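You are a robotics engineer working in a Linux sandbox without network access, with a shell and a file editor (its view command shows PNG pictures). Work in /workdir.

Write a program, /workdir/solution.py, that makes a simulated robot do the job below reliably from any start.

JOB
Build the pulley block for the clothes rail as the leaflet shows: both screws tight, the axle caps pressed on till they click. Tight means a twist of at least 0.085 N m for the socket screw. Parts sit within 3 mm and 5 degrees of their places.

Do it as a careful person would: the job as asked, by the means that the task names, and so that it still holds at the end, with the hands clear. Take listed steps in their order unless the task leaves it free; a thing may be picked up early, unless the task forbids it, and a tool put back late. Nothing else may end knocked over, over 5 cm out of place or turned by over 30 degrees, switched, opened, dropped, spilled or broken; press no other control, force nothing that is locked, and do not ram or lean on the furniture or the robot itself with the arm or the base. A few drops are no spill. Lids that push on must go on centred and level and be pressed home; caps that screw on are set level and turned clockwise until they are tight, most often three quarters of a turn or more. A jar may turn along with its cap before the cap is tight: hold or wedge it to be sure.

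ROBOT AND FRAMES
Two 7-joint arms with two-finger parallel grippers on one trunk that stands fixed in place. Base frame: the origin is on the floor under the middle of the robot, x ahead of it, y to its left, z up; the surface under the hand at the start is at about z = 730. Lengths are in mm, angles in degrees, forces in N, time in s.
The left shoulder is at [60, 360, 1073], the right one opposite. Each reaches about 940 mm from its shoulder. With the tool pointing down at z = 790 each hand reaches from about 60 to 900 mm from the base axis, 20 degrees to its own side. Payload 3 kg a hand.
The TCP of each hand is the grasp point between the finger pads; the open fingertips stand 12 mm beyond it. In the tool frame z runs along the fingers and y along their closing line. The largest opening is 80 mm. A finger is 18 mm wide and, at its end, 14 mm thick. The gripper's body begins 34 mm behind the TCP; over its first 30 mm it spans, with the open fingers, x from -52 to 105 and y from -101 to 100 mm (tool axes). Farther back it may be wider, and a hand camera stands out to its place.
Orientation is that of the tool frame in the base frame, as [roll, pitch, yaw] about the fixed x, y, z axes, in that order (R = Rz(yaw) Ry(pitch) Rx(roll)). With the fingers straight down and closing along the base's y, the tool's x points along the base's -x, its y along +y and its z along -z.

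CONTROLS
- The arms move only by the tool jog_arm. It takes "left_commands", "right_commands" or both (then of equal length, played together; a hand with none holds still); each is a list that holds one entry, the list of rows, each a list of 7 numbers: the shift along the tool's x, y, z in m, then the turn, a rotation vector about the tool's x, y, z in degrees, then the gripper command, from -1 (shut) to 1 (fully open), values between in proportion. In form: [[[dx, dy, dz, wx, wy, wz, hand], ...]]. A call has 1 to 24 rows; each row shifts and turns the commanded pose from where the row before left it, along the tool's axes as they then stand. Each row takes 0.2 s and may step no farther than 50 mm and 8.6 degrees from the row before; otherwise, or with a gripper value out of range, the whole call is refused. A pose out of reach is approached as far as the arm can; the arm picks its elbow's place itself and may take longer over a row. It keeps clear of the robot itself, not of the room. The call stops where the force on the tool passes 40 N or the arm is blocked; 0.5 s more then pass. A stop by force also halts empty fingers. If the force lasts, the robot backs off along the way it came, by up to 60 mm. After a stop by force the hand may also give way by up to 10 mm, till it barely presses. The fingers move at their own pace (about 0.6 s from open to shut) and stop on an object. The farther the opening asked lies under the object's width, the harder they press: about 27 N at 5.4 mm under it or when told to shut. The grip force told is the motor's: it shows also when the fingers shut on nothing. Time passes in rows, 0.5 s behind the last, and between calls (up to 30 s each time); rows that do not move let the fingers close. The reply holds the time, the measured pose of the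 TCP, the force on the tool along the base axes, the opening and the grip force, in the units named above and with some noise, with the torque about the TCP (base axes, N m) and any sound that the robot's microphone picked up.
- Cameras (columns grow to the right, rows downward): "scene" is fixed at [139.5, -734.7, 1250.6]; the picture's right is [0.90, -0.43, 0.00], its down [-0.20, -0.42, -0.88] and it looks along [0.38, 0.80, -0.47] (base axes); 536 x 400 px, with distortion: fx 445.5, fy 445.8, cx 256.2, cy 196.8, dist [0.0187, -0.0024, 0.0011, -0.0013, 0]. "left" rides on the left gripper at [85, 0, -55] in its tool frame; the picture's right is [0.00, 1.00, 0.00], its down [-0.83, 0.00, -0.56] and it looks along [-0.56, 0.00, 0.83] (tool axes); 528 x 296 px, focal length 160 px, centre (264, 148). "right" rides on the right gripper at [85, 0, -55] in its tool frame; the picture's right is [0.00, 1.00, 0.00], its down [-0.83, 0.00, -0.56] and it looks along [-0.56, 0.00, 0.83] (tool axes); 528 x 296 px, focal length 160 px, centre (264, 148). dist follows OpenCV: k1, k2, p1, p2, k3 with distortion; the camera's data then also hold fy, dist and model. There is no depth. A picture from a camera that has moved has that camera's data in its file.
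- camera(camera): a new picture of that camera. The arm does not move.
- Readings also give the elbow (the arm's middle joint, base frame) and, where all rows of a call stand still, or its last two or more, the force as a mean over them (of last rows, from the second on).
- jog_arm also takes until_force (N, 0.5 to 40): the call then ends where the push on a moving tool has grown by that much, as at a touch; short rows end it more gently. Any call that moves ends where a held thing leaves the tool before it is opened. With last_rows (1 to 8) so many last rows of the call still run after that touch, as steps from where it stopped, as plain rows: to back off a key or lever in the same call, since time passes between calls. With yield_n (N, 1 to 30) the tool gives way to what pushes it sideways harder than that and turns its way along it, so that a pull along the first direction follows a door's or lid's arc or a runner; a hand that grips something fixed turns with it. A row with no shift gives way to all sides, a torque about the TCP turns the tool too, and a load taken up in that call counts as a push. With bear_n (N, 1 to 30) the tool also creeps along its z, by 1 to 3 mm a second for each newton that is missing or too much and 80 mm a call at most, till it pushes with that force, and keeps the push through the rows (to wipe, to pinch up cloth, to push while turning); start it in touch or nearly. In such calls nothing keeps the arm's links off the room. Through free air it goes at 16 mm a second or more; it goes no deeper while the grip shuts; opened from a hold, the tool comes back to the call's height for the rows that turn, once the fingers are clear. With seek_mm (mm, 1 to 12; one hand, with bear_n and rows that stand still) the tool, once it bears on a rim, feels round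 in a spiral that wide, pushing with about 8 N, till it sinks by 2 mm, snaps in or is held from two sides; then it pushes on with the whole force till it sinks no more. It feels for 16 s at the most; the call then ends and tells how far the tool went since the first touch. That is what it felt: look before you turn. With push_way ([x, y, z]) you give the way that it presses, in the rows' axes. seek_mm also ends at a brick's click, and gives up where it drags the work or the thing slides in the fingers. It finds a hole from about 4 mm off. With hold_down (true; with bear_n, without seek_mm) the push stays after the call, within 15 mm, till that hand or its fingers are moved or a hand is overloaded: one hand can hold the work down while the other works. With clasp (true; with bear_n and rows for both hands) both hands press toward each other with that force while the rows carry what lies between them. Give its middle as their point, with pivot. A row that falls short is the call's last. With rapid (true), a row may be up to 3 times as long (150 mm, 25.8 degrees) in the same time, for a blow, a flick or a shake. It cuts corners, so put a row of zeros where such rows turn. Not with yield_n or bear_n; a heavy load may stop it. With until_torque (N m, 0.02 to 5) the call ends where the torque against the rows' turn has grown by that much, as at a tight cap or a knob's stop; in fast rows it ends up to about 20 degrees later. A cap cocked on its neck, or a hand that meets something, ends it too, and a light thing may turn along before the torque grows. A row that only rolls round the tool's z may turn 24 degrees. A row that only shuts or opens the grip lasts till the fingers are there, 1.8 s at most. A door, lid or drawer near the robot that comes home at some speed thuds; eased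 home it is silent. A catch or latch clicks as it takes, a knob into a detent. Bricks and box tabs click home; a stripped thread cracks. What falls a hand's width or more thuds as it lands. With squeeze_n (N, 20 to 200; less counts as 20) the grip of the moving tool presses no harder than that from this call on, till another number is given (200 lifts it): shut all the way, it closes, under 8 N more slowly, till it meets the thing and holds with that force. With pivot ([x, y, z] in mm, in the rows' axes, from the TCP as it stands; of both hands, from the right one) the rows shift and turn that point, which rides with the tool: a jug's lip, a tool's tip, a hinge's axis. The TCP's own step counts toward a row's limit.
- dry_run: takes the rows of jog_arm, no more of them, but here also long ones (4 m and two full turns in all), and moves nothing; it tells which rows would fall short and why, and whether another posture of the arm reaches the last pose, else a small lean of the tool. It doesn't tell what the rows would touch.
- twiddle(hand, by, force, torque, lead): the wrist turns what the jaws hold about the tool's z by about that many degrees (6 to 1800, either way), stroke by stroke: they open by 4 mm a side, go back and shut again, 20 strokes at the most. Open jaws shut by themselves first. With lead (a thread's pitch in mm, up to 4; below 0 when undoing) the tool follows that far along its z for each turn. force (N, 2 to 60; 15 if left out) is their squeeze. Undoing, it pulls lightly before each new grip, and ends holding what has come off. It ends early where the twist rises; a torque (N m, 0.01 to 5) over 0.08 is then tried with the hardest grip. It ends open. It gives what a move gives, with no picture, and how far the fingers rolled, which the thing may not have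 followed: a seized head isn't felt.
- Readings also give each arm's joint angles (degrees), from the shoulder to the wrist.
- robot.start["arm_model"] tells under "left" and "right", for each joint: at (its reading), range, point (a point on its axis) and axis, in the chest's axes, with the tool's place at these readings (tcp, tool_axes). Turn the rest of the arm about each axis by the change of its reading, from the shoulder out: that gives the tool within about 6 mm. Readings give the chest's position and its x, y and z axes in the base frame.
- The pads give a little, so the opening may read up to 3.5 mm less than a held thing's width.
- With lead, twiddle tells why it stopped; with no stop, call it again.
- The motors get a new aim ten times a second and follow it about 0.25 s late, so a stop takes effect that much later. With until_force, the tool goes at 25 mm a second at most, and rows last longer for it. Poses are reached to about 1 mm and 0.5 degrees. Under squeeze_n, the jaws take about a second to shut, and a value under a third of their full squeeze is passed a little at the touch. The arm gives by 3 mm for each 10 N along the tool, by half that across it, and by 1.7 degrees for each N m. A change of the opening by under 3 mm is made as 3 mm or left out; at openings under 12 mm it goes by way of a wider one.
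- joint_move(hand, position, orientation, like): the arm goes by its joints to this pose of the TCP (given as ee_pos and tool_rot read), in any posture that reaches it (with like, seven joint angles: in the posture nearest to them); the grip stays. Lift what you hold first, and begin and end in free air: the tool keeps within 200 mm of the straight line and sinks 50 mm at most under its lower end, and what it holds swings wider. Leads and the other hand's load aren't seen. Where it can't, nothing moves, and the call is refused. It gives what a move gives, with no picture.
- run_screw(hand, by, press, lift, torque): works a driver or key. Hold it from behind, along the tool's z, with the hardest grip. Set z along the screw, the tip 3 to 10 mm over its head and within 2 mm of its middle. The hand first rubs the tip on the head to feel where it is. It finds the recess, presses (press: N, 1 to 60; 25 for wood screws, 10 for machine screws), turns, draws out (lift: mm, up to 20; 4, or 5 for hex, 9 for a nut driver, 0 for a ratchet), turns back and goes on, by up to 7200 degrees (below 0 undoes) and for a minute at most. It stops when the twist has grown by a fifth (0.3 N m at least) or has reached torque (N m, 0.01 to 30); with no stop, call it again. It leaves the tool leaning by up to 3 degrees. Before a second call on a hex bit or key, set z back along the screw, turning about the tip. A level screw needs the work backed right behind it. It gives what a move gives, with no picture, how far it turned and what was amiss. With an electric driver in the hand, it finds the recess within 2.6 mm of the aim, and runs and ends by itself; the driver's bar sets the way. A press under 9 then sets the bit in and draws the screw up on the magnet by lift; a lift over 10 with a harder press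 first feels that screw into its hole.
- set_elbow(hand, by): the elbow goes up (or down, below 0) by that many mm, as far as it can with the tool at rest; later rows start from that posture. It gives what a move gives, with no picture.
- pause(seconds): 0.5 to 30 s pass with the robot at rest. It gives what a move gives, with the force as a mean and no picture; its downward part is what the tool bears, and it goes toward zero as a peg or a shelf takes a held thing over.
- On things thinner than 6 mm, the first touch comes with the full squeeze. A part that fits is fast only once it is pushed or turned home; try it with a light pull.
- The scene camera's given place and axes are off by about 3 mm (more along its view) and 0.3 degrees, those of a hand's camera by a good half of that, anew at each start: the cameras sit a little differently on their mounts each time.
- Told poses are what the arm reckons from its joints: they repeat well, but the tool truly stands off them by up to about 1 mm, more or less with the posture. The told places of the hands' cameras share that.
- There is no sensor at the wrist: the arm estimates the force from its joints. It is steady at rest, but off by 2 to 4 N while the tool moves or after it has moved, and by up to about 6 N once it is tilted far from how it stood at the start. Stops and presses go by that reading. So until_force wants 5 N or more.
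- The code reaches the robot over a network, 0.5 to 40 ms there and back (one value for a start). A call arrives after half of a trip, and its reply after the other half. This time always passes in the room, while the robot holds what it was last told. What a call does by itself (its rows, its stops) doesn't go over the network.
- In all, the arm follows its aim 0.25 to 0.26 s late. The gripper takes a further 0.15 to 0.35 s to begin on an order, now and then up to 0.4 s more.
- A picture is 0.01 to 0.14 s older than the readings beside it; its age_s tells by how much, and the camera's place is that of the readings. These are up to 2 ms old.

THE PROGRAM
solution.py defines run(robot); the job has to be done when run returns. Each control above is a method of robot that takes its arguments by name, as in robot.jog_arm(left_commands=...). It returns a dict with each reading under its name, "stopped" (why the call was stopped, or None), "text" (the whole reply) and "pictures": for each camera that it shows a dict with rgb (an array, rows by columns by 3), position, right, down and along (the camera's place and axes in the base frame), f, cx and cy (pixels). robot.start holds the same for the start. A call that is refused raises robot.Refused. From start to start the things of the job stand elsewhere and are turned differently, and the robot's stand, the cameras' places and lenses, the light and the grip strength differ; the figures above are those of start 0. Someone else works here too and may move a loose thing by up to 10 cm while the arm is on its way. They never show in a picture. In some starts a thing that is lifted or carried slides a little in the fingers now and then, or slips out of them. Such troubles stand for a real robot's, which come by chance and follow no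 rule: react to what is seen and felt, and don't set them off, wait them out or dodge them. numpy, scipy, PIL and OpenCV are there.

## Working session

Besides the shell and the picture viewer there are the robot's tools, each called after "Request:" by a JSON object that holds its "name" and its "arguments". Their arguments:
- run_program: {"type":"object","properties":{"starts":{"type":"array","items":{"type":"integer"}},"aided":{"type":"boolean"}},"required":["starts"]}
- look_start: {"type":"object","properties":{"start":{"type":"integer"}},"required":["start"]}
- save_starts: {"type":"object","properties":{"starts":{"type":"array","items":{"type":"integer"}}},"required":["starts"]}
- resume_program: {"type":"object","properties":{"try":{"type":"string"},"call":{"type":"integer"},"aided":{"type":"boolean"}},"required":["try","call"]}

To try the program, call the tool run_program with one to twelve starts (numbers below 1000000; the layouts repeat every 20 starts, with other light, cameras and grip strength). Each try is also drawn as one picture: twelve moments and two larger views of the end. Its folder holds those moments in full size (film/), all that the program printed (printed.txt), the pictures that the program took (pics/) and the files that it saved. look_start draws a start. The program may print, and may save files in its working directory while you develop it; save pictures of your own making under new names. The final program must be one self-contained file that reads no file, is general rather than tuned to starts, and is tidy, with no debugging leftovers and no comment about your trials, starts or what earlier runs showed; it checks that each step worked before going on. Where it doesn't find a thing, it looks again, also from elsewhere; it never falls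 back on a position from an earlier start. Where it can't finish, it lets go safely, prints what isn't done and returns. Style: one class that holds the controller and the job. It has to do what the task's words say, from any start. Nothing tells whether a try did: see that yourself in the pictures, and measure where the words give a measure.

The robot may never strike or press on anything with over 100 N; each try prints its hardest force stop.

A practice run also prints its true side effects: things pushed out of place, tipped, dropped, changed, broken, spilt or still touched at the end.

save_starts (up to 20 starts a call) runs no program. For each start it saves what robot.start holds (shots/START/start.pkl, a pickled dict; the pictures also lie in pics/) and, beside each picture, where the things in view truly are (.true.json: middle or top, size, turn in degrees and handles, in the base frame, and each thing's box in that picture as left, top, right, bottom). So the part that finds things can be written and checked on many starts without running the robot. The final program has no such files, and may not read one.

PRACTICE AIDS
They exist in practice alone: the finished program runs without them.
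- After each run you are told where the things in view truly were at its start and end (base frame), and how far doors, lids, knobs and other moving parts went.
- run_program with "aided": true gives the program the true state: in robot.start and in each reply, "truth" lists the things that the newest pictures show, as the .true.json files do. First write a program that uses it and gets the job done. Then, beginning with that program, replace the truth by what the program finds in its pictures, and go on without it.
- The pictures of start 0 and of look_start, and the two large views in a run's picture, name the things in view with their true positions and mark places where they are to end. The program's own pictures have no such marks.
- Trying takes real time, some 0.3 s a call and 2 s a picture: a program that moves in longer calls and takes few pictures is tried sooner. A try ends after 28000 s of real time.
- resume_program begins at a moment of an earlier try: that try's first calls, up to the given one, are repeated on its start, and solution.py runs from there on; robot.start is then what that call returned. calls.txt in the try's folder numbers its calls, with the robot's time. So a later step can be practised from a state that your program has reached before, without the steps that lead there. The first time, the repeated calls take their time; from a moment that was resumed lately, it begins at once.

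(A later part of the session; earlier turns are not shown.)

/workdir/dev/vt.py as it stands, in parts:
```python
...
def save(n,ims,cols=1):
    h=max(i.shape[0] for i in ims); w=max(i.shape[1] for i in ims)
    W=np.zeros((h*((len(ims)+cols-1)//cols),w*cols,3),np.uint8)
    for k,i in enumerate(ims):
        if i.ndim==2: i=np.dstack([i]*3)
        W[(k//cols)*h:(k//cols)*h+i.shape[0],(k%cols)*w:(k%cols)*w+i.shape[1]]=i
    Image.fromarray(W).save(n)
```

View /workdir/a.png

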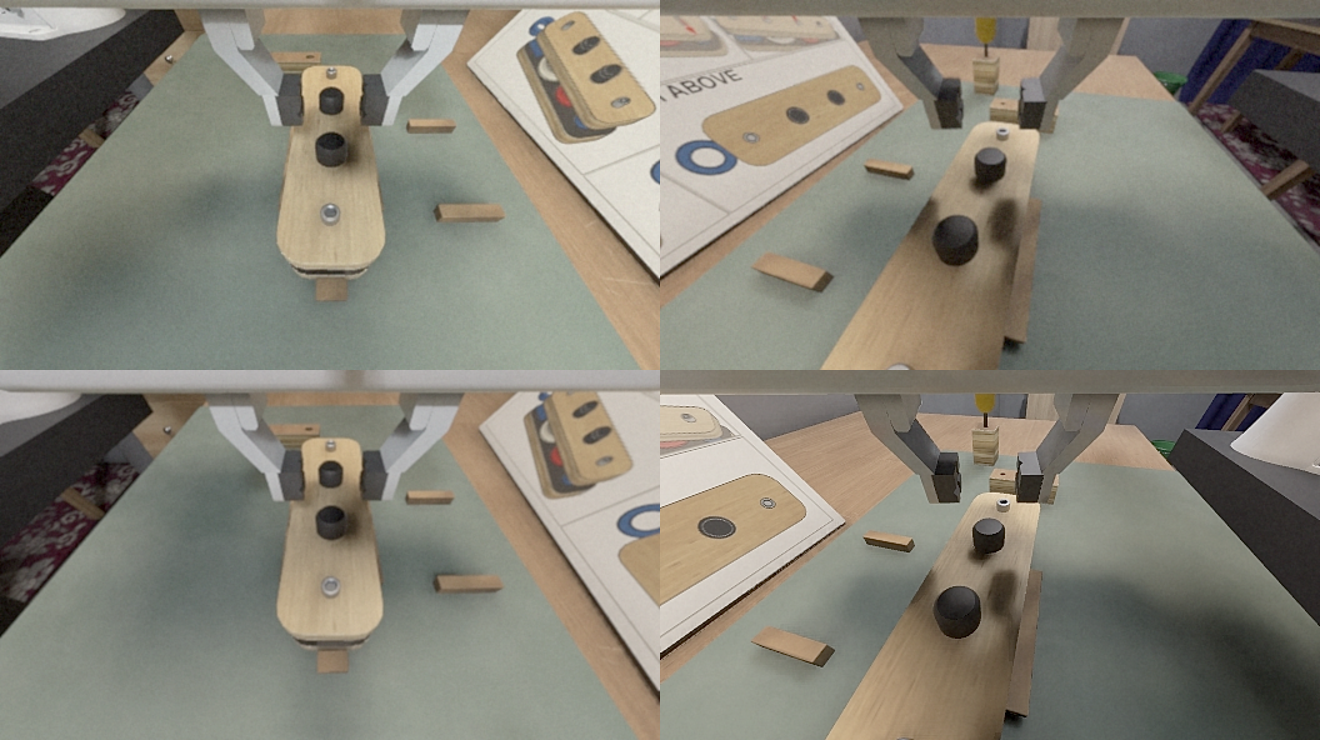

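Request:
{"name": "run_program", "arguments": {"starts": [300,301,302,303,304,305,306,307,309,312,316,317]}}

```text
start 300: the program ran to its end; ended at 799 s after 468 calls; force stops 0; side effects: none; picture: runs/037_start300/film.png
truly, at the start (base frame, mm): upper cheek middle [573.0, 1.0, 758.0], turned -90.0 degrees; axle middle [395.0, 165.0, 769.0], turned -90.0 degrees; flanged bush middle [277.0, 128.0, 751.0], turned 54.0 degrees; large sheave middle [606.0, 285.0, 749.0], turned -171.0 degrees; axle middle [450.0, 165.0, 769.0], turned -90.0 degrees; flanged bush middle [376.0, -12.0, 751.0], turned 100.0 degrees; small sheave middle [585.0, 192.0, 749.0], turned 137.0 degrees; hanging eye middle [471.0, 339.0, 741.0], turned -49.0 degrees; spacer middle [364.0, -314.0, 741.0], turned 142.0 degrees; axle cap middle [306.0, -115.0, 748.0], turned -177.0 degrees; socket screw middle [445.0, -165.0, 769.0], turned -90.0 degrees; axle cap middle [483.0, -209.0, 748.0], turned 33.0 degrees; socket screw middle [495.0, -165.0, 769.0], turned -90.0 degrees; hex screwdriver middle [540.0, -255.0, 815.0], turned -90.0 degrees; pulley leaflet middle [768.0, -39.0, 863.0], turned -86.0 degrees; lower cheek middle [475.0, 1.0, 748.0], turned -90.0 degrees
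truly, at the end (base frame, mm): upper cheek middle [476.0, 1.0, 778.0], turned -91.0 degrees; axle middle [475.0, -26.0, 769.0], turned -89.0 degrees; flanged bush middle [475.0, -26.0, 763.0], turned 32.0 degrees; large sheave middle [476.0, 24.0, 763.0], turned 174.0 degrees; axle middle [476.0, 24.0, 769.0], turned -91.0 degrees; flanged bush middle [476.0, 24.0, 763.0], turned 83.0 degrees; small sheave middle [475.0, -26.0, 763.0], turned 95.0 degrees; hanging eye middle [477.0, 86.0, 761.0], turned -91.0 degrees; axle cap middle [475.0, -26.0, 791.0], turned -177.0 degrees; axle cap middle [476.0, 24.0, 791.0], turned 30.0 degrees; socket screw middle [476.0, 70.0, 767.0], turned 61.0 degrees; hex screwdriver middle [540.0, -255.0, 815.0], turned -89.0 degrees
Trying to fit the flanged bush: the flanged bush slipped from the fingers
Trying to fit the large sheave: the large sheave is no longer where it was
Trying to fit the small sheave: the small sheave slipped from the fingers
The pulley block is built.

start 301: the program ran to its end; ended at 750 s after 430 calls; force stops 0; side effects: none; picture: runs/037_start301/film.png
truly, at the start (base frame, mm): upper cheek middle [573.0, 1.0, 758.0], turned -90.0 degrees; axle middle [395.0, 165.0, 769.0], turned -90.0 degrees; flanged bush middle [376.0, 312.0, 739.0], turned 107.0 degrees; large sheave middle [607.0, 289.0, 749.0], turned -106.0 degrees; axle middle [450.0, 165.0, 769.0], turned -90.0 degrees; flanged bush middle [302.0, 29.0, 751.0], turned -95.0 degrees; small sheave middle [524.0, 324.0, 737.0], turned -62.0 degrees; hanging eye middle [303.0, 122.0, 753.0], turned -144.0 degrees; spacer middle [305.0, -99.0, 753.0], turned 123.0 degrees; axle cap middle [381.0, -210.0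, 748.0], turned 69.0 degrees; socket screw middle [445.0, -165.0, 769.0], turned -90.0 degrees; axle cap middle [461.0, -346.0, 736.0], turned -120.0 degrees; socket screw middle [495.0, -165.0, 769.0], turned -90.0 degrees; hex screwdriver middle [540.0, -255.0, 815.0], turned -90.0 degrees; lower cheek middle [475.0, 1.0, 748.0], turned -90.0 degrees; pulley board middle [445.0, 0.0, 760.0], turned -90.0 degrees
truly, at the end (base frame, mm): upper cheek middle [475.0, 1.0, 778.0], turned -91.0 degrees; axle middle [475.0, -26.0, 769.0], turned -85.0 degrees; large sheave middle [475.0, 24.0, 763.0], turned -152.0 degrees; axle middle [475.0, 24.0, 769.0], turned -90.0 degrees; flanged bush middle [475.0, 24.0, 763.0], turned -85.0 degrees; small sheave middle [474.0, -26.0, 763.0], turned -64.0 degrees; hanging eye middle [476.0, 86.0, 761.0], turned -91.0 degrees; spacer middle [474.0, -66.0, 761.0], turned 122.0 degrees; axle cap middle [475.0, -26.0, 791.0], turned 69.0 degrees; axle cap middle [475.0, 24.0, 791.0], turned -121.0 degrees; socket screw middle [476.0, 70.0, 767.0], turned 48.0 degrees; hex screwdriver middle [539.0, -254.0, 815.0], turned -90.0 degrees
The pulley block is built.

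start 302: the program ran to its end; ended at 804 s after 464 calls; force stops 1, the hardest at 40 N; side effects: none; picture: runs/037_start302/film.png
truly, at the start (base frame, mm): upper cheek middle [573.0, -49.0, 758.0], turned -90.0 degrees; axle middle [395.0, 115.0, 769.0], turned -90.0 degrees; flanged bush middle [274.0, 46.0, 751.0], turned -74.0 degrees; large sheave middle [568.0, 109.0, 749.0], turned 171.0 degrees; axle middle [450.0, 115.0, 769.0], turned -90.0 degrees; flanged bush middle [417.0, 182.0, 751.0], turned 142.0 degrees; small sheave middle [610.0, 182.0, 749.0], turned 125.0 degrees; hanging eye middle [298.0, -100.0, 753.0], turned 65.0 degrees; spacer middle [307.0, -291.0, 753.0], turned 124.0 degrees; axle cap middle [379.0, -403.0, 736.0], turned 23.0 degrees; socket screw middle [445.0, -215.0, 769.0], turned -90.0 degrees; axle cap middle [444.0, -391.0, 736.0], turned -114.0 degrees; socket screw middle [495.0, -215.0, 769.0], turned -90.0 degrees; hex screwdriver middle [540.0, -305.0, 815.0], turned -90.0 degrees; pulley leaflet middle [780.0, -155.0, 863.0], turned -86.0 degrees; lower cheek middle [475.0, -49.0, 748.0], turned -90.0 degrees
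truly, at the end (base frame, mm): upper cheek middle [475.0, -48.0, 778.0], turned -90.0 degrees; axle middle [475.0, -75.0, 769.0], turned -90.0 degrees; large sheave middle [475.0, -25.0, 763.0], turned 156.0 degrees; hanging eye middle [477.0, 36.0, 761.0], turned -91.0 degrees; spacer middle [474.0, -115.0, 761.0], turned -175.0 degrees; axle cap middle [475.0, -75.0, 791.0], turned 38.0 degrees; socket screw middle [474.0, -116.0, 767.0], turned 81.0 degrees; axle cap middle [475.0, -25.0, 791.0], turned -99.0 degrees; socket screw middle [476.0, 20.0, 767.0], turned 81.0 degrees; hex screwdriver middle [539.0, -303.0, 815.0], turned -90.0 degrees
Trying to fit the hanging eye: the hanging eye is no longer where it was
The pulley block is built.

start 303: the program ran to its end; ended at 749 s after 437 calls; force stops 0; side effects: none; picture: runs/037_start303/film.png
truly, at the start (base frame, mm): upper cheek middle [573.0, 51.0, 758.0], turned -90.0 degrees; axle middle [395.0, 215.0, 769.0], turned -90.0 degrees; flanged bush middle [452.0, 392.0, 739.0], turned -77.0 degrees; large sheave middle [512.0, 306.0, 749.0], turned -34.0 degrees; axle middle [450.0, 215.0, 769.0], turned -90.0 degrees; flanged bush middle [296.0, 228.0, 751.0], turned 62.0 degrees; small sheave middle [593.0, 310.0, 749.0], turned -176.0 degrees; hanging eye middle [318.0, -23.0, 753.0], turned -77.0 degrees; spacer middle [352.0, -117.0, 753.0], turned 75.0 degrees; axle cap middle [491.0, -159.0, 748.0], turned -12.0 degrees; socket screw middle [445.0, -115.0, 769.0], turned -90.0 degrees; axle cap middle [308.0, -237.0, 748.0], turned -119.0 degrees; socket screw middle [495.0, -115.0, 769.0], turned -90.0 degrees; hex screwdriver middle [540.0, -205.0, 815.0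], turned -90.0 degrees; pulley leaflet middle [783.0, 45.0, 863.0], turned -84.0 degrees; lower cheek middle [475.0, 51.0, 748.0], turned -90.0 degrees
truly, at the end (base frame, mm): upper cheek middle [476.0, 51.0, 778.0], turned -91.0 degrees; axle middle [475.0, 24.0, 769.0], turned -92.0 degrees; large sheave middle [476.0, 73.0, 763.0], turned -34.0 degrees; axle middle [476.0, 74.0, 769.0], turned -88.0 degrees; hanging eye middle [477.0, 135.0, 761.0], turned -91.0 degrees; spacer middle [474.0, -17.0, 761.0], turned 74.0 degrees; axle cap middle [476.0, 74.0, 791.0], turned -12.0 degrees; socket screw middle [474.0, -16.0, 767.0], turned 78.0 degrees; axle cap middle [475.0, 24.0, 791.0], turned -106.0 degrees; socket screw middle [476.0, 120.0, 767.0], turned 76.0 degrees; hex screwdriver middle [540.0, -205.0, 815.0], turned -90.0 degrees
The pulley block is built.

start 304: the program ran to its end; ended at 845 s after 482 calls; force stops 0; side effects: none; picture: runs/037_start304/film.png
truly, at the start (base frame, mm): upper cheek middle [673.0, -99.0, 758.0], turned -90.0 degrees; axle middle [495.0, 65.0, 769.0], turned -90.0 degrees; flanged bush middle [424.0, 128.0, 751.0], turned 23.0 degrees; large sheave middle [598.0, 224.0, 737.0], turned -99.0 degrees; axle middle [550.0, 65.0, 769.0], turned -90.0 degrees; flanged bush middle [372.0, -65.0, 751.0], turned 38.0 degrees; small sheave middle [660.0, 33.0, 749.0], turned -130.0 degrees; hanging eye middle [452.0, -93.0, 753.0], turned 34.0 degrees; spacer middle [539.0, 213.0, 740.0], turned 0.0 degrees; axle cap middle [426.0, -318.0, 748.0], turned -143.0 degrees; socket screw middle [545.0, -265.0, 769.0], turned -90.0 degrees; axle cap middle [431.0, -236.0, 748.0], turned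 12.0 degrees; socket screw middle [595.0, -265.0, 769.0], turned -90.0 degrees; hex screwdriver middle [640.0, -355.0, 815.0], turned -90.0 degrees; lower cheek middle [575.0, -99.0, 748.0], turned -90.0 degrees; pulley board middle [545.0, -100.0, 760.0], turned -90.0 degrees
truly, at the end (base frame, mm): upper cheek middle [575.0, -97.0, 778.0], turned -91.0 degrees; axle middle [575.0, -125.0, 769.0], turned -96.0 degrees; flanged bush middle [575.0, -125.0, 763.0], turned 22.0 degrees; large sheave middle [575.0, -75.0, 763.0], turned -100.0 degrees; axle middle [575.0, -75.0, 769.0], turned -88.0 degrees; flanged bush middle [576.0, -75.0, 763.0], turned 36.0 degrees; small sheave middle [575.0, -125.0, 763.0], turned -131.0 degrees; hanging eye middle [576.0, -13.0, 761.0], turned -91.0 degrees; spacer middle [574.0, -165.0, 761.0], turned -166.0 degrees; axle cap middle [575.0, -74.0, 791.0], turned -143.0 degrees; socket screw middle [574.0, -165.0, 767.0], turned 71.0 degrees; axle cap middle [575.0, -124.0, 791.0], turned 11.0 degrees; socket screw middle [576.0, -29.0, 767.0], turned 71.0 degrees; hex screwdriver middle [639.0, -353.0, 815.0], turned -90.0 degrees
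Trying to fit the hanging eye: the hanging eye is not in its seat
Trying to fit the hanging eye: the hanging eye is no longer where it was
The pulley block is built.

start 305: the program ran to its end; ended at 754 s after 430 calls; force stops 0; side effects: none; picture: runs/037_start305/film.png
truly, at the start (base frame, mm): upper cheek middle [723.0, 51.0, 758.0], turned -90.0 degrees; axle middle [545.0, 215.0, 769.0], turned -90.0 degrees; flanged bush middle [441.0, 158.0, 751.0], turned -95.0 degrees; large sheave middle [697.0, 346.0, 747.0], turned 101.0 degrees; axle middle [600.0, 215.0, 769.0], turned -90.0 degrees; flanged bush middle [501.0, 369.0, 739.0], turned 2.0 degrees; small sheave middle [738.0, 181.0, 749.0], turned -108.0 degrees; hanging eye middle [607.0, -208.0, 753.0], turned 155.0 degrees; spacer middle [453.0, 286.0, 753.0], turned 47.0 degrees; axle cap middle [489.0, -233.0, 748.0], turned -86.0 degrees; socket screw middle [595.0, -115.0, 769.0], turned -90.0 degrees; axle cap middle [433.0, -18.0, 748.0], turned 48.0 degrees; socket screw middle [645.0, -115.0, 769.0], turned -90.0 degrees; hex screwdriver middle [690.0, -205.0, 815.0], turned -90.0 degrees; lower cheek middle [625.0, 51.0, 748.0], turned -90.0 degrees; pulley board middle [595.0, 50.0, 760.0], turned -90.0 degrees
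truly, at the end (base frame, mm): upper cheek middle [625.0, 52.0, 778.0], turned -91.0 degrees; axle middle [625.0, 25.0, 769.0], turned -88.0 degrees; large sheave middle [625.0, 75.0, 763.0], turned -156.0 degrees; axle middle [625.0, 75.0, 769.0], turned -91.0 degrees; small sheave middle [624.0, 25.0, 763.0], turned -64.0 degrees; hanging eye middle [627.0, 136.0, 761.0], turned -91.0 degrees; axle cap middle [626.0, 75.0, 792.0], turned -87.0 degrees; socket screw middle [624.0, -15.0, 767.0], turned 82.0 degrees; axle cap middle [625.0, 25.0, 791.0], turned 48.0 degrees; socket screw middle [626.0, 121.0, 767.0], turned 90.0 degrees
The pulley block is built.

start 306: the program ran to its end; ended at 747 s after 438 calls; force stops 0; side effects: none; picture: runs/037_start306/film.png
truly, at the start (base frame, mm): upper cheek middle [623.0, 1.0, 758.0], turned -90.0 degrees; axle middle [445.0, 165.0, 769.0], turned -90.0 degrees; flanged bush middle [451.0, 84.0, 751.0], turned -167.0 degrees; large sheave middle [576.0, 271.0, 749.0], turned 47.0 degrees; axle middle [500.0, 165.0, 769.0], turned -90.0 degrees; flanged bush middle [462.0, 263.0, 751.0], turned -100.0 degrees; small sheave middle [666.0, 297.0, 747.0], turned 106.0 degrees; hanging eye middle [372.0, 62.0, 753.0], turned 139.0 degrees; spacer middle [332.0, -218.0, 753.0], turned 157.0 degrees; axle cap middle [400.0, -217.0, 748.0], turned 50.0 degrees; socket screw middle [495.0, -165.0, 769.0], turned -90.0 degrees; axle cap middle [352.0, -65.0, 748.0], turned -16.0 degrees; socket screw middle [545.0, -165.0, 769.0], turned -90.0 degrees; hex screwdriver middle [590.0, -255.0, 815.0], turned -90.0 degrees; lower cheek middle [525.0, 1.0, 748.0], turned -90.0 degrees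; pulley board middle [495.0, 0.0, 760.0], turned -90.0 degrees
truly, at the end (base frame, mm): upper cheek middle [525.0, 2.0, 778.0], turned -90.0 degrees; axle middle [525.0, -26.0, 769.0], turned -91.0 degrees; flanged bush middle [525.0, 24.0, 763.0], turned -168.0 degrees; large sheave middle [525.0, 24.0, 763.0], turned 31.0 degrees; axle middle [525.0, 24.0, 769.0], turned -90.0 degrees; flanged bush middle [525.0, -26.0, 763.0], turned -116.0 degrees; small sheave middle [525.0, -25.0, 763.0], turned -80.0 degrees; hanging eye middle [526.0, 85.0, 761.0], turned -91.0 degrees; axle cap middle [525.0, 24.0, 791.0], turned 50.0 degrees; socket screw middle [524.0, -66.0, 767.0], turned 72.0 degrees; axle cap middle [524.0, -26.0, 791.0], turned -20.0 degrees; socket screw middle [526.0, 70.0, 767.0], turned 81.0 degrees; hex screwdriver middle [590.0, -255.0, 815.0], turned -90.0 degrees
The pulley block is built.

start 307: the program ran to its end; ended at 748 s after 434 calls; force stops 0; side effects: none; picture: runs/037_start307/film.png
truly, at the start (base frame, mm): upper cheek middle [623.0, -49.0, 758.0], turned -90.0 degrees; axle middle [445.0, 115.0, 769.0], turned -90.0 degrees; flanged bush middle [358.0, 173.0, 751.0], turned 95.0 degrees; large sheave middle [587.0, 283.0, 737.0], turned 52.0 degrees; axle middle [500.0, 115.0, 769.0], turned -90.0 degrees; flanged bush middle [349.0, 93.0, 751.0], turned 91.0 degrees; small sheave middle [552.0, 115.0, 749.0], turned 18.0 degrees; hanging eye middle [387.0, 274.0, 741.0], turned 53.0 degrees; spacer middle [537.0, -282.0, 753.0], turned -38.0 degrees; axle cap middle [458.0, -120.0, 748.0], turned -139.0 degrees; socket screw middle [495.0, -215.0, 769.0], turned -90.0 degrees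; axle cap middle [410.0, -155.0, 748.0], turned 44.0 degrees; socket screw middle [545.0, -215.0, 769.0], turned -90.0 degrees; hex screwdriver middle [590.0, -305.0, 815.0], turned -90.0 degrees; pulley leaflet middle [828.0, -156.0, 863.0], turned -95.0 degrees; lower cheek middle [525.0, -49.0, 748.0], turned -90.0 degrees
truly, at the end (base frame, mm): upper cheek middle [525.0, -49.0, 778.0], turned -90.0 degrees; axle middle [525.0, -76.0, 769.0], turned -93.0 degrees; large sheave middle [525.0, -26.0, 763.0], turned 52.0 degrees; axle middle [525.0, -26.0, 769.0], turned -90.0 degrees; flanged bush middle [525.0, -26.0, 763.0], turned 97.0 degrees; small sheave middle [525.0, -76.0, 763.0], turned -27.0 degrees; hanging eye middle [526.0, 35.0, 761.0], turned -90.0 degrees; spacer middle [524.0, -117.0, 761.0], turned -70.0 degrees; axle cap middle [525.0, -26.0, 791.0], turned -124.0 degrees; socket screw middle [524.0, -116.0, 767.0], turned 79.0 degrees; axle cap middle [525.0, -76.0, 791.0], turned 45.0 degrees; socket screw middle [526.0, 20.0, 767.0], turned 66.0 degrees; hex screwdriver middle [591.0, -305.0, 815.0], turned -90.0 degrees
The pulley block is built.

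start 309: the program ran to its end; ended at 814 s after 484 calls; force stops 0; side effects: none; picture: runs/037_start309/film.png
truly, at the start (base frame, mm): upper cheek middle [673.0, -99.0, 758.0], turned -90.0 degrees; axle middle [495.0, 65.0, 769.0], turned -90.0 degrees; flanged bush middle [405.0, 24.0, 751.0], turned -113.0 degrees; large sheave middle [637.0, 220.0, 737.0], turned -78.0 degrees; axle middle [550.0, 65.0, 769.0], turned -90.0 degrees; flanged bush middle [485.0, 24.0, 751.0], turned -46.0 degrees; small sheave middle [667.0, 145.0, 749.0], turned -3.0 degrees; hanging eye middle [484.0, -274.0, 753.0], turned 38.0 degrees; spacer middle [412.0, -311.0, 753.0], turned 46.0 degrees; axle cap middle [451.0, -426.0, 736.0], turned 18.0 degrees; socket screw middle [545.0, -265.0, 769.0], turned -90.0 degrees; axle cap middle [380.0, -142.0, 748.0], turned -10.0 degrees; socket screw middle [595.0, -265.0, 769.0], turned -90.0 degrees; hex screwdriver middle [640.0, -355.0, 815.0], turned -90.0 degrees; lower cheek middle [575.0, -99.0, 748.0], turned -90.0 degrees; pulley board middle [545.0, -100.0, 760.0], turned -90.0 degrees
truly, at the end (base frame, mm): upper cheek middle [575.0, -99.0, 778.0], turned -90.0 degrees; axle middle [575.0, -126.0, 769.0], turned -91.0 degrees; flanged bush middle [575.0, -126.0, 763.0], turned -113.0 degrees; large sheave middle [575.0, -77.0, 763.0], turned -78.0 degrees; axle middle [575.0, -76.0, 769.0], turned -91.0 degrees; flanged bush middle [575.0, -76.0, 763.0], turned -45.0 degrees; small sheave middle [575.0, -127.0, 763.0], turned -19.0 degrees; hanging eye middle [576.0, -15.0, 761.0], turned -90.0 degrees; spacer middle [574.0, -166.0, 761.0], turned 61.0 degrees; axle cap middle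 [575.0, -76.0, 791.0], turned -130.0 degrees; socket screw middle [574.0, -166.0, 767.0], turned 83.0 degrees; axle cap middle [575.0, -126.0, 792.0], turned -9.0 degrees; socket screw middle [576.0, -30.0, 767.0], turned 83.0 degrees; hex screwdriver middle [640.0, -353.0, 815.0], turned -90.0 degrees
The pulley block is built.

start 312: the program ran to its end; ended at 749 s after 436 calls; force stops 0; side effects: none; picture: runs/037_start312/film.png
truly, at the start (base frame, mm): upper cheek middle [623.0, -49.0, 758.0], turned -90.0 degrees; axle middle [445.0, 115.0, 769.0], turned -90.0 degrees; flanged bush middle [473.0, 252.0, 744.0], turned -38.0 degrees; large sheave middle [618.0, 82.0, 749.0], turned 177.0 degrees; axle middle [500.0, 115.0, 769.0], turned -90.0 degrees; flanged bush middle [368.0, -16.0, 751.0], turned -177.0 degrees; small sheave middle [607.0, 283.0, 737.0], turned -176.0 degrees; hanging eye middle [396.0, -173.0, 753.0], turned 113.0 degrees; spacer middle [322.0, -126.0, 753.0], turned -73.0 degrees; axle cap middle [355.0, -312.0, 748.0], turned 87.0 degrees; socket screw middle [495.0, -215.0, 769.0], turned -90.0 degrees; axle cap middle [370.0, -233.0, 748.0], turned 170.0 degrees; socket screw middle [545.0, -215.0, 769.0], turned -90.0 degrees; hex screwdriver middle [590.0, -305.0, 815.0], turned -90.0 degrees; lower cheek middle [525.0, -49.0, 748.0], turned -90.0 degrees; pulley board middle [495.0, -50.0, 760.0], turned -90.0 degrees
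truly, at the end (base frame, mm): upper cheek middle [525.0, -50.0, 778.0], turned -91.0 degrees; axle middle [525.0, -76.0, 769.0], turned -93.0 degrees; flanged bush middle [525.0, -76.0, 763.0], turned 62.0 degrees; large sheave middle [526.0, -27.0, 763.0], turned 163.0 degrees; axle middle [526.0, -26.0, 769.0], turned -82.0 degrees; flanged bush middle [525.0, -26.0, 763.0], turned -176.0 degrees; small sheave middle [525.0, -77.0, 763.0], turned 170.0 degrees; hanging eye middle [526.0, 35.0, 761.0], turned -91.0 degrees; spacer middle [524.0, -117.0, 761.0], turned -76.0 degrees; axle cap middle [525.0, -76.0, 791.0], turned 102.0 degrees; socket screw middle [524.0, -116.0, 767.0], turned 67.0 degrees; axle cap middle [526.0, -26.0, 791.0], turned 169.0 degrees; socket screw middle [526.0, 20.0, 767.0], turned 65.0 degrees; hex screwdriver middle [591.0, -305.0, 815.0], turned -90.0 degrees
The pulley block is built.

start 316: the program ran to its end; ended at 786 s after 458 calls; force stops 0; side effects: none; picture: runs/037_start316/film.png
truly, at the start (base frame, mm): upper cheek middle [573.0, -49.0, 758.0], turned -90.0 degrees; axle middle [395.0, 115.0, 769.0], turned -90.0 degrees; flanged bush middle [294.0, -57.0, 751.0], turned -65.0 degrees; large sheave middle [580.0, 257.0, 744.0], turned 126.0 degrees; axle middle [450.0, 115.0, 769.0], turned -90.0 degrees; flanged bush middle [331.0, 106.0, 751.0], turned -30.0 degrees; small sheave middle [565.0, 179.0, 749.0], turned -124.0 degrees; hanging eye middle [335.0, 181.0, 753.0], turned -5.0 degrees; spacer middle [435.0, 262.0, 740.0], turned -3.0 degrees; axle cap middle [372.0, -185.0, 748.0], turned -47.0 degrees; socket screw middle [445.0, -215.0, 769.0], turned -90.0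 degrees; axle cap middle [393.0, -146.0, 748.0], turned -122.0 degrees; socket screw middle [495.0, -215.0, 769.0], turned -90.0 degrees; hex screwdriver middle [540.0, -305.0, 815.0], turned -90.0 degrees; pulley leaflet middle [776.0, -161.0, 863.0], turned -83.0 degrees; lower cheek middle [475.0, -49.0, 748.0], turned -90.0 degrees
truly, at the end (base frame, mm): upper cheek middle [476.0, -50.0, 778.0], turned -91.0 degrees; axle middle [475.0, -76.0, 769.0], turned -90.0 degrees; flanged bush middle [476.0, -26.0, 763.0], turned -65.0 degrees; large sheave middle [476.0, -27.0, 763.0], turned -115.0 degrees; axle middle [476.0, -26.0, 769.0], turned -85.0 degrees; flanged bush middle [475.0, -76.0, 763.0], turned -30.0 degrees; small sheave middle [475.0, -77.0, 763.0], turned -125.0 degrees; spacer middle [474.0, -117.0, 761.0], turned -172.0 degrees; axle cap middle [476.0, -27.0, 791.0], turned -48.0 degrees; socket screw middle [474.0, -116.0, 767.0], turned 69.0 degrees; axle cap middle [475.0, -76.0, 791.0], turned -122.0 degrees; socket screw middle [476.0, 20.0, 767.0], turned 70.0 degrees; hex screwdriver middle [540.0, -307.0, 815.0], turned -89.0 degrees
The pulley block is built.

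start 317: the program ran to its end; ended at 848 s after 498 calls; force stops 0; side effects: none; picture: runs/037_start317/film.png
truly, at the start (base frame, mm): upper cheek middle [573.0, -49.0, 758.0], turned -90.0 degrees; axle middle [395.0, 115.0, 769.0], turned -90.0 degrees; flanged bush middle [338.0, 37.0, 751.0], turned 24.0 degrees; large sheave middle [578.0, 256.0, 745.0], turned 159.0 degrees; axle middle [450.0, 115.0, 769.0], turned -90.0 degrees; flanged bush middle [473.0, 263.0, 739.0], turned -143.0 degrees; small sheave middle [580.0, -212.0, 749.0], turned 103.0 degrees; hanging eye middle [278.0, -13.0, 753.0], turned -91.0 degrees; spacer middle [425.0, -169.0, 753.0], turned 39.0 degrees; axle cap middle [333.0, -43.0, 748.0], turned -73.0 degrees; socket screw middle [445.0, -215.0, 769.0], turned -90.0 degrees; axle cap middle [336.0, -224.0, 748.0], turned -44.0 degrees; socket screw middle [495.0, -215.0, 769.0], turned -90.0 degrees; hex screwdriver middle [540.0, -305.0, 815.0], turned -90.0 degrees; lower cheek middle [475.0, -49.0, 748.0], turned -90.0 degrees; pulley board middle [445.0, -50.0, 760.0], turned -90.0 degrees
truly, at the end (base frame, mm): upper cheek middle [475.0, -49.0, 778.0], turned -91.0 degrees; axle middle [475.0, -76.0, 769.0], turned -85.0 degrees; flanged bush middle [475.0, -26.0, 763.0], turned 73.0 degrees; large sheave middle [476.0, -26.0, 763.0], turned -59.0 degrees; axle middle [476.0, -26.0, 769.0], turned -93.0 degrees; flanged bush middle [475.0, -76.0, 763.0], turned -144.0 degrees; small sheave middle [475.0, -76.0, 763.0], turned 144.0 degrees; hanging eye middle [477.0, 35.0, 761.0], turned -91.0 degrees; spacer middle [474.0, -117.0, 761.0], turned 55.0 degrees; axle cap middle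 [475.0, -76.0, 791.0], turned -74.0 degrees; socket screw middle [474.0, -116.0, 767.0], turned 81.0 degrees; axle cap middle [476.0, -26.0, 791.0], turned -42.0 degrees; socket screw middle [476.0, 20.0, 767.0], turned 69.0 degrees; hex screwdriver middle [541.0, -305.0, 815.0], turned -90.0 degrees
Trying to fit the flanged bush: the flanged bush slipped from the fingers
The pulley block is built.
```

```bash
cd /workdir; head -3 runs/037_start302/calls.txt; grep -v -E "jog_arm$|camera$|dry_run$" runs/037_start302/calls.txt | cut -c1-200 | awk 'NR<=400' | grep -v -E "^$" | sed -E 's/^[0-9]+ [0-9.]+ s //' | sed -E 's/[0-9.]+/N/g' | sort | uniq -c | sort -rn | head; ls runs/037_start302 runs/037_start302/film
```

```text
1 3.1 s jog_arm
2 6.1 s jog_arm
3 6.1 s camera
runs/037_start302:
calls.txt
film
film.png
pics
printed.txt
solution.py

runs/037_start302/film:
00_0s.png
01_24s.png
02_86s.png
03_112s.png
04_144s.png
05_184s.png
06_264s.png
07_328s.png
08_408s.png
09_515s.png
10_709s.png
11_804s.png
```

View /workdir/runs/037_start302/film.png

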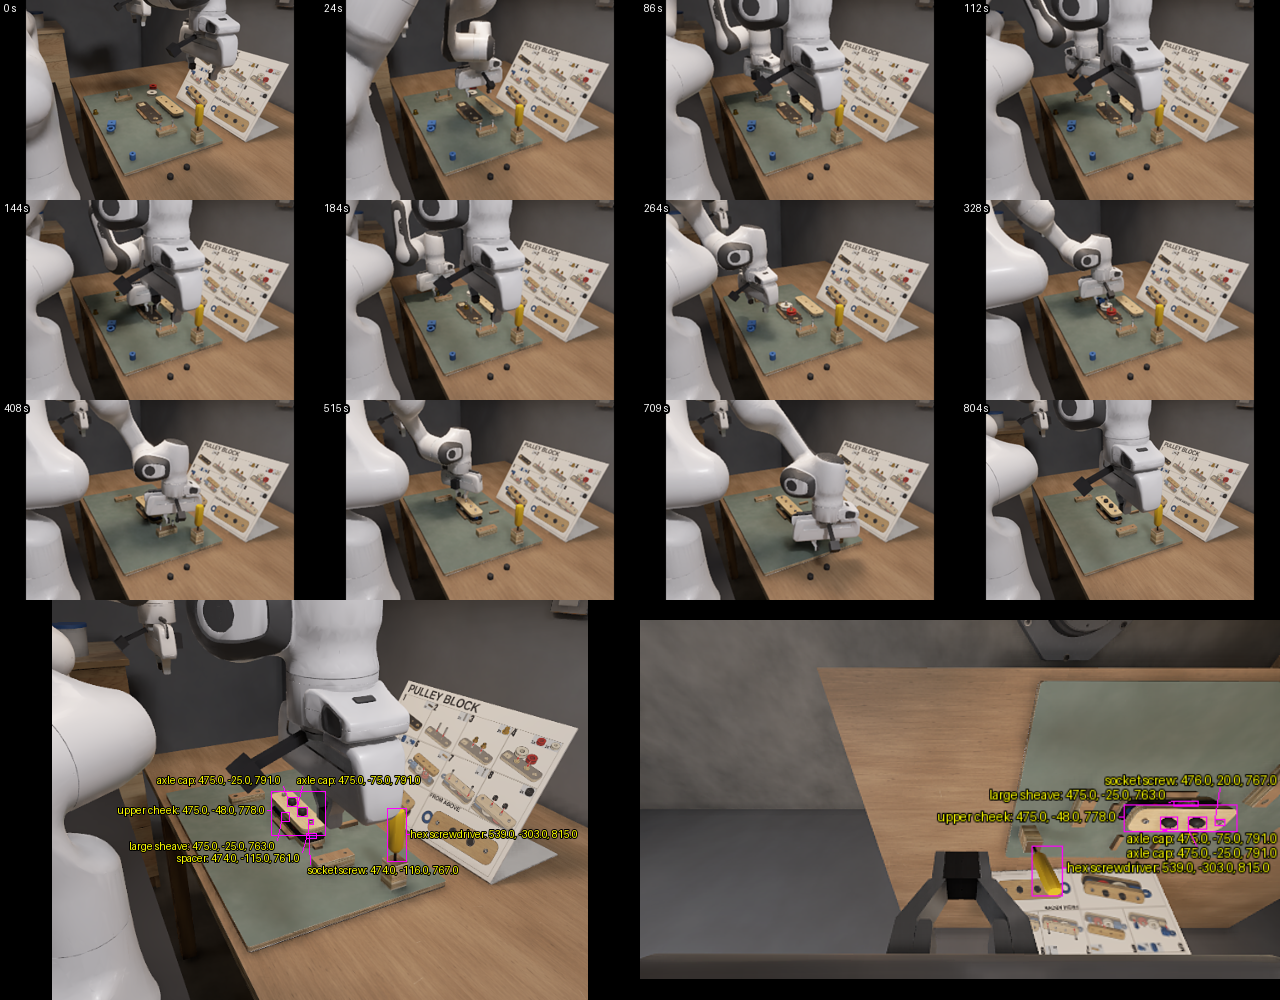

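```bash
cd /workdir; python3 - <<'E'
import glob, numpy as np
from PIL import Image
tiles=[]
for s in (300,301):
    fs=sorted(glob.glob(f'runs/037_start{s}/pics/*.png'))
    im=np.array(Image.open(fs[-1]).convert('RGB'))[::-1,::-1]
    tiles.append(np.array(Image.fromarray((255*(im/255)**0.7).astype(np.uint8)).resize((600,336),Image.BICUBIC)))
tiles.append(np.array(Image.open(sorted(glob.glob('runs/037_start305/film/*'))[-1]).convert('RGB').resize((450,336))))
Image.fromarray(np.hstack(tiles)).save('a.png')
E
cmp solution.py runs/037_start317/solution.py && cmp solution.py runs/036_start288/solution.py && echo "solution.py is the tested file"; pkill -f mem.txt; cat runs/03[67]_start*/printed.txt | sort | uniq -c
```

```text
solution.py is the tested file
     24 The pulley block is built.
      4 Trying to fit the flanged bush: the flanged bush slipped from the fingers
      2 Trying to fit the hanging eye: the hanging eye is no longer where it was
      1 Trying to fit the hanging eye: the hanging eye is not in its seat
      1 Trying to fit the large sheave: the large sheave is no longer where it was
      1 Trying to fit the small sheave: the small sheave slipped from the fingers
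      1 Trying to fit the upper cheek: the upper cheek slipped from the fingers
```

View /workdir/a.png

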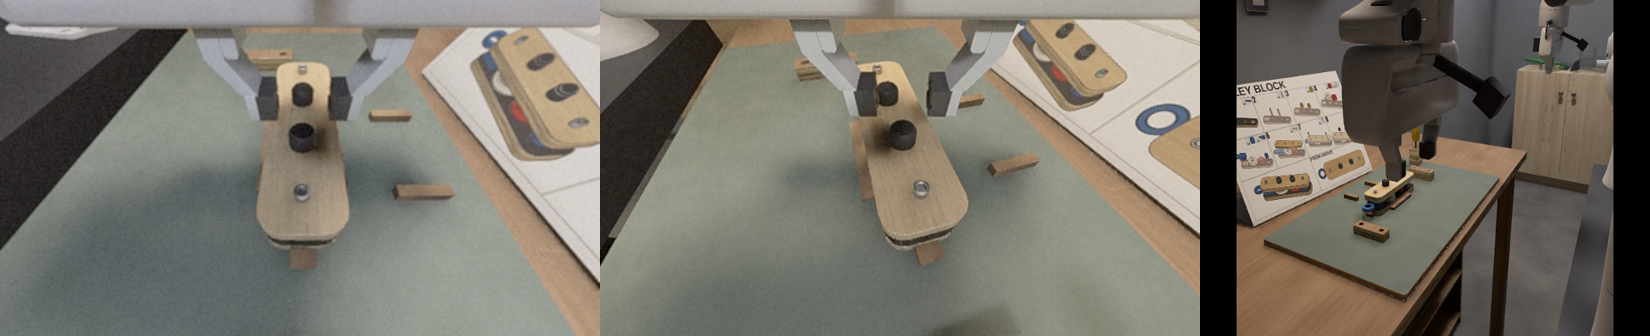

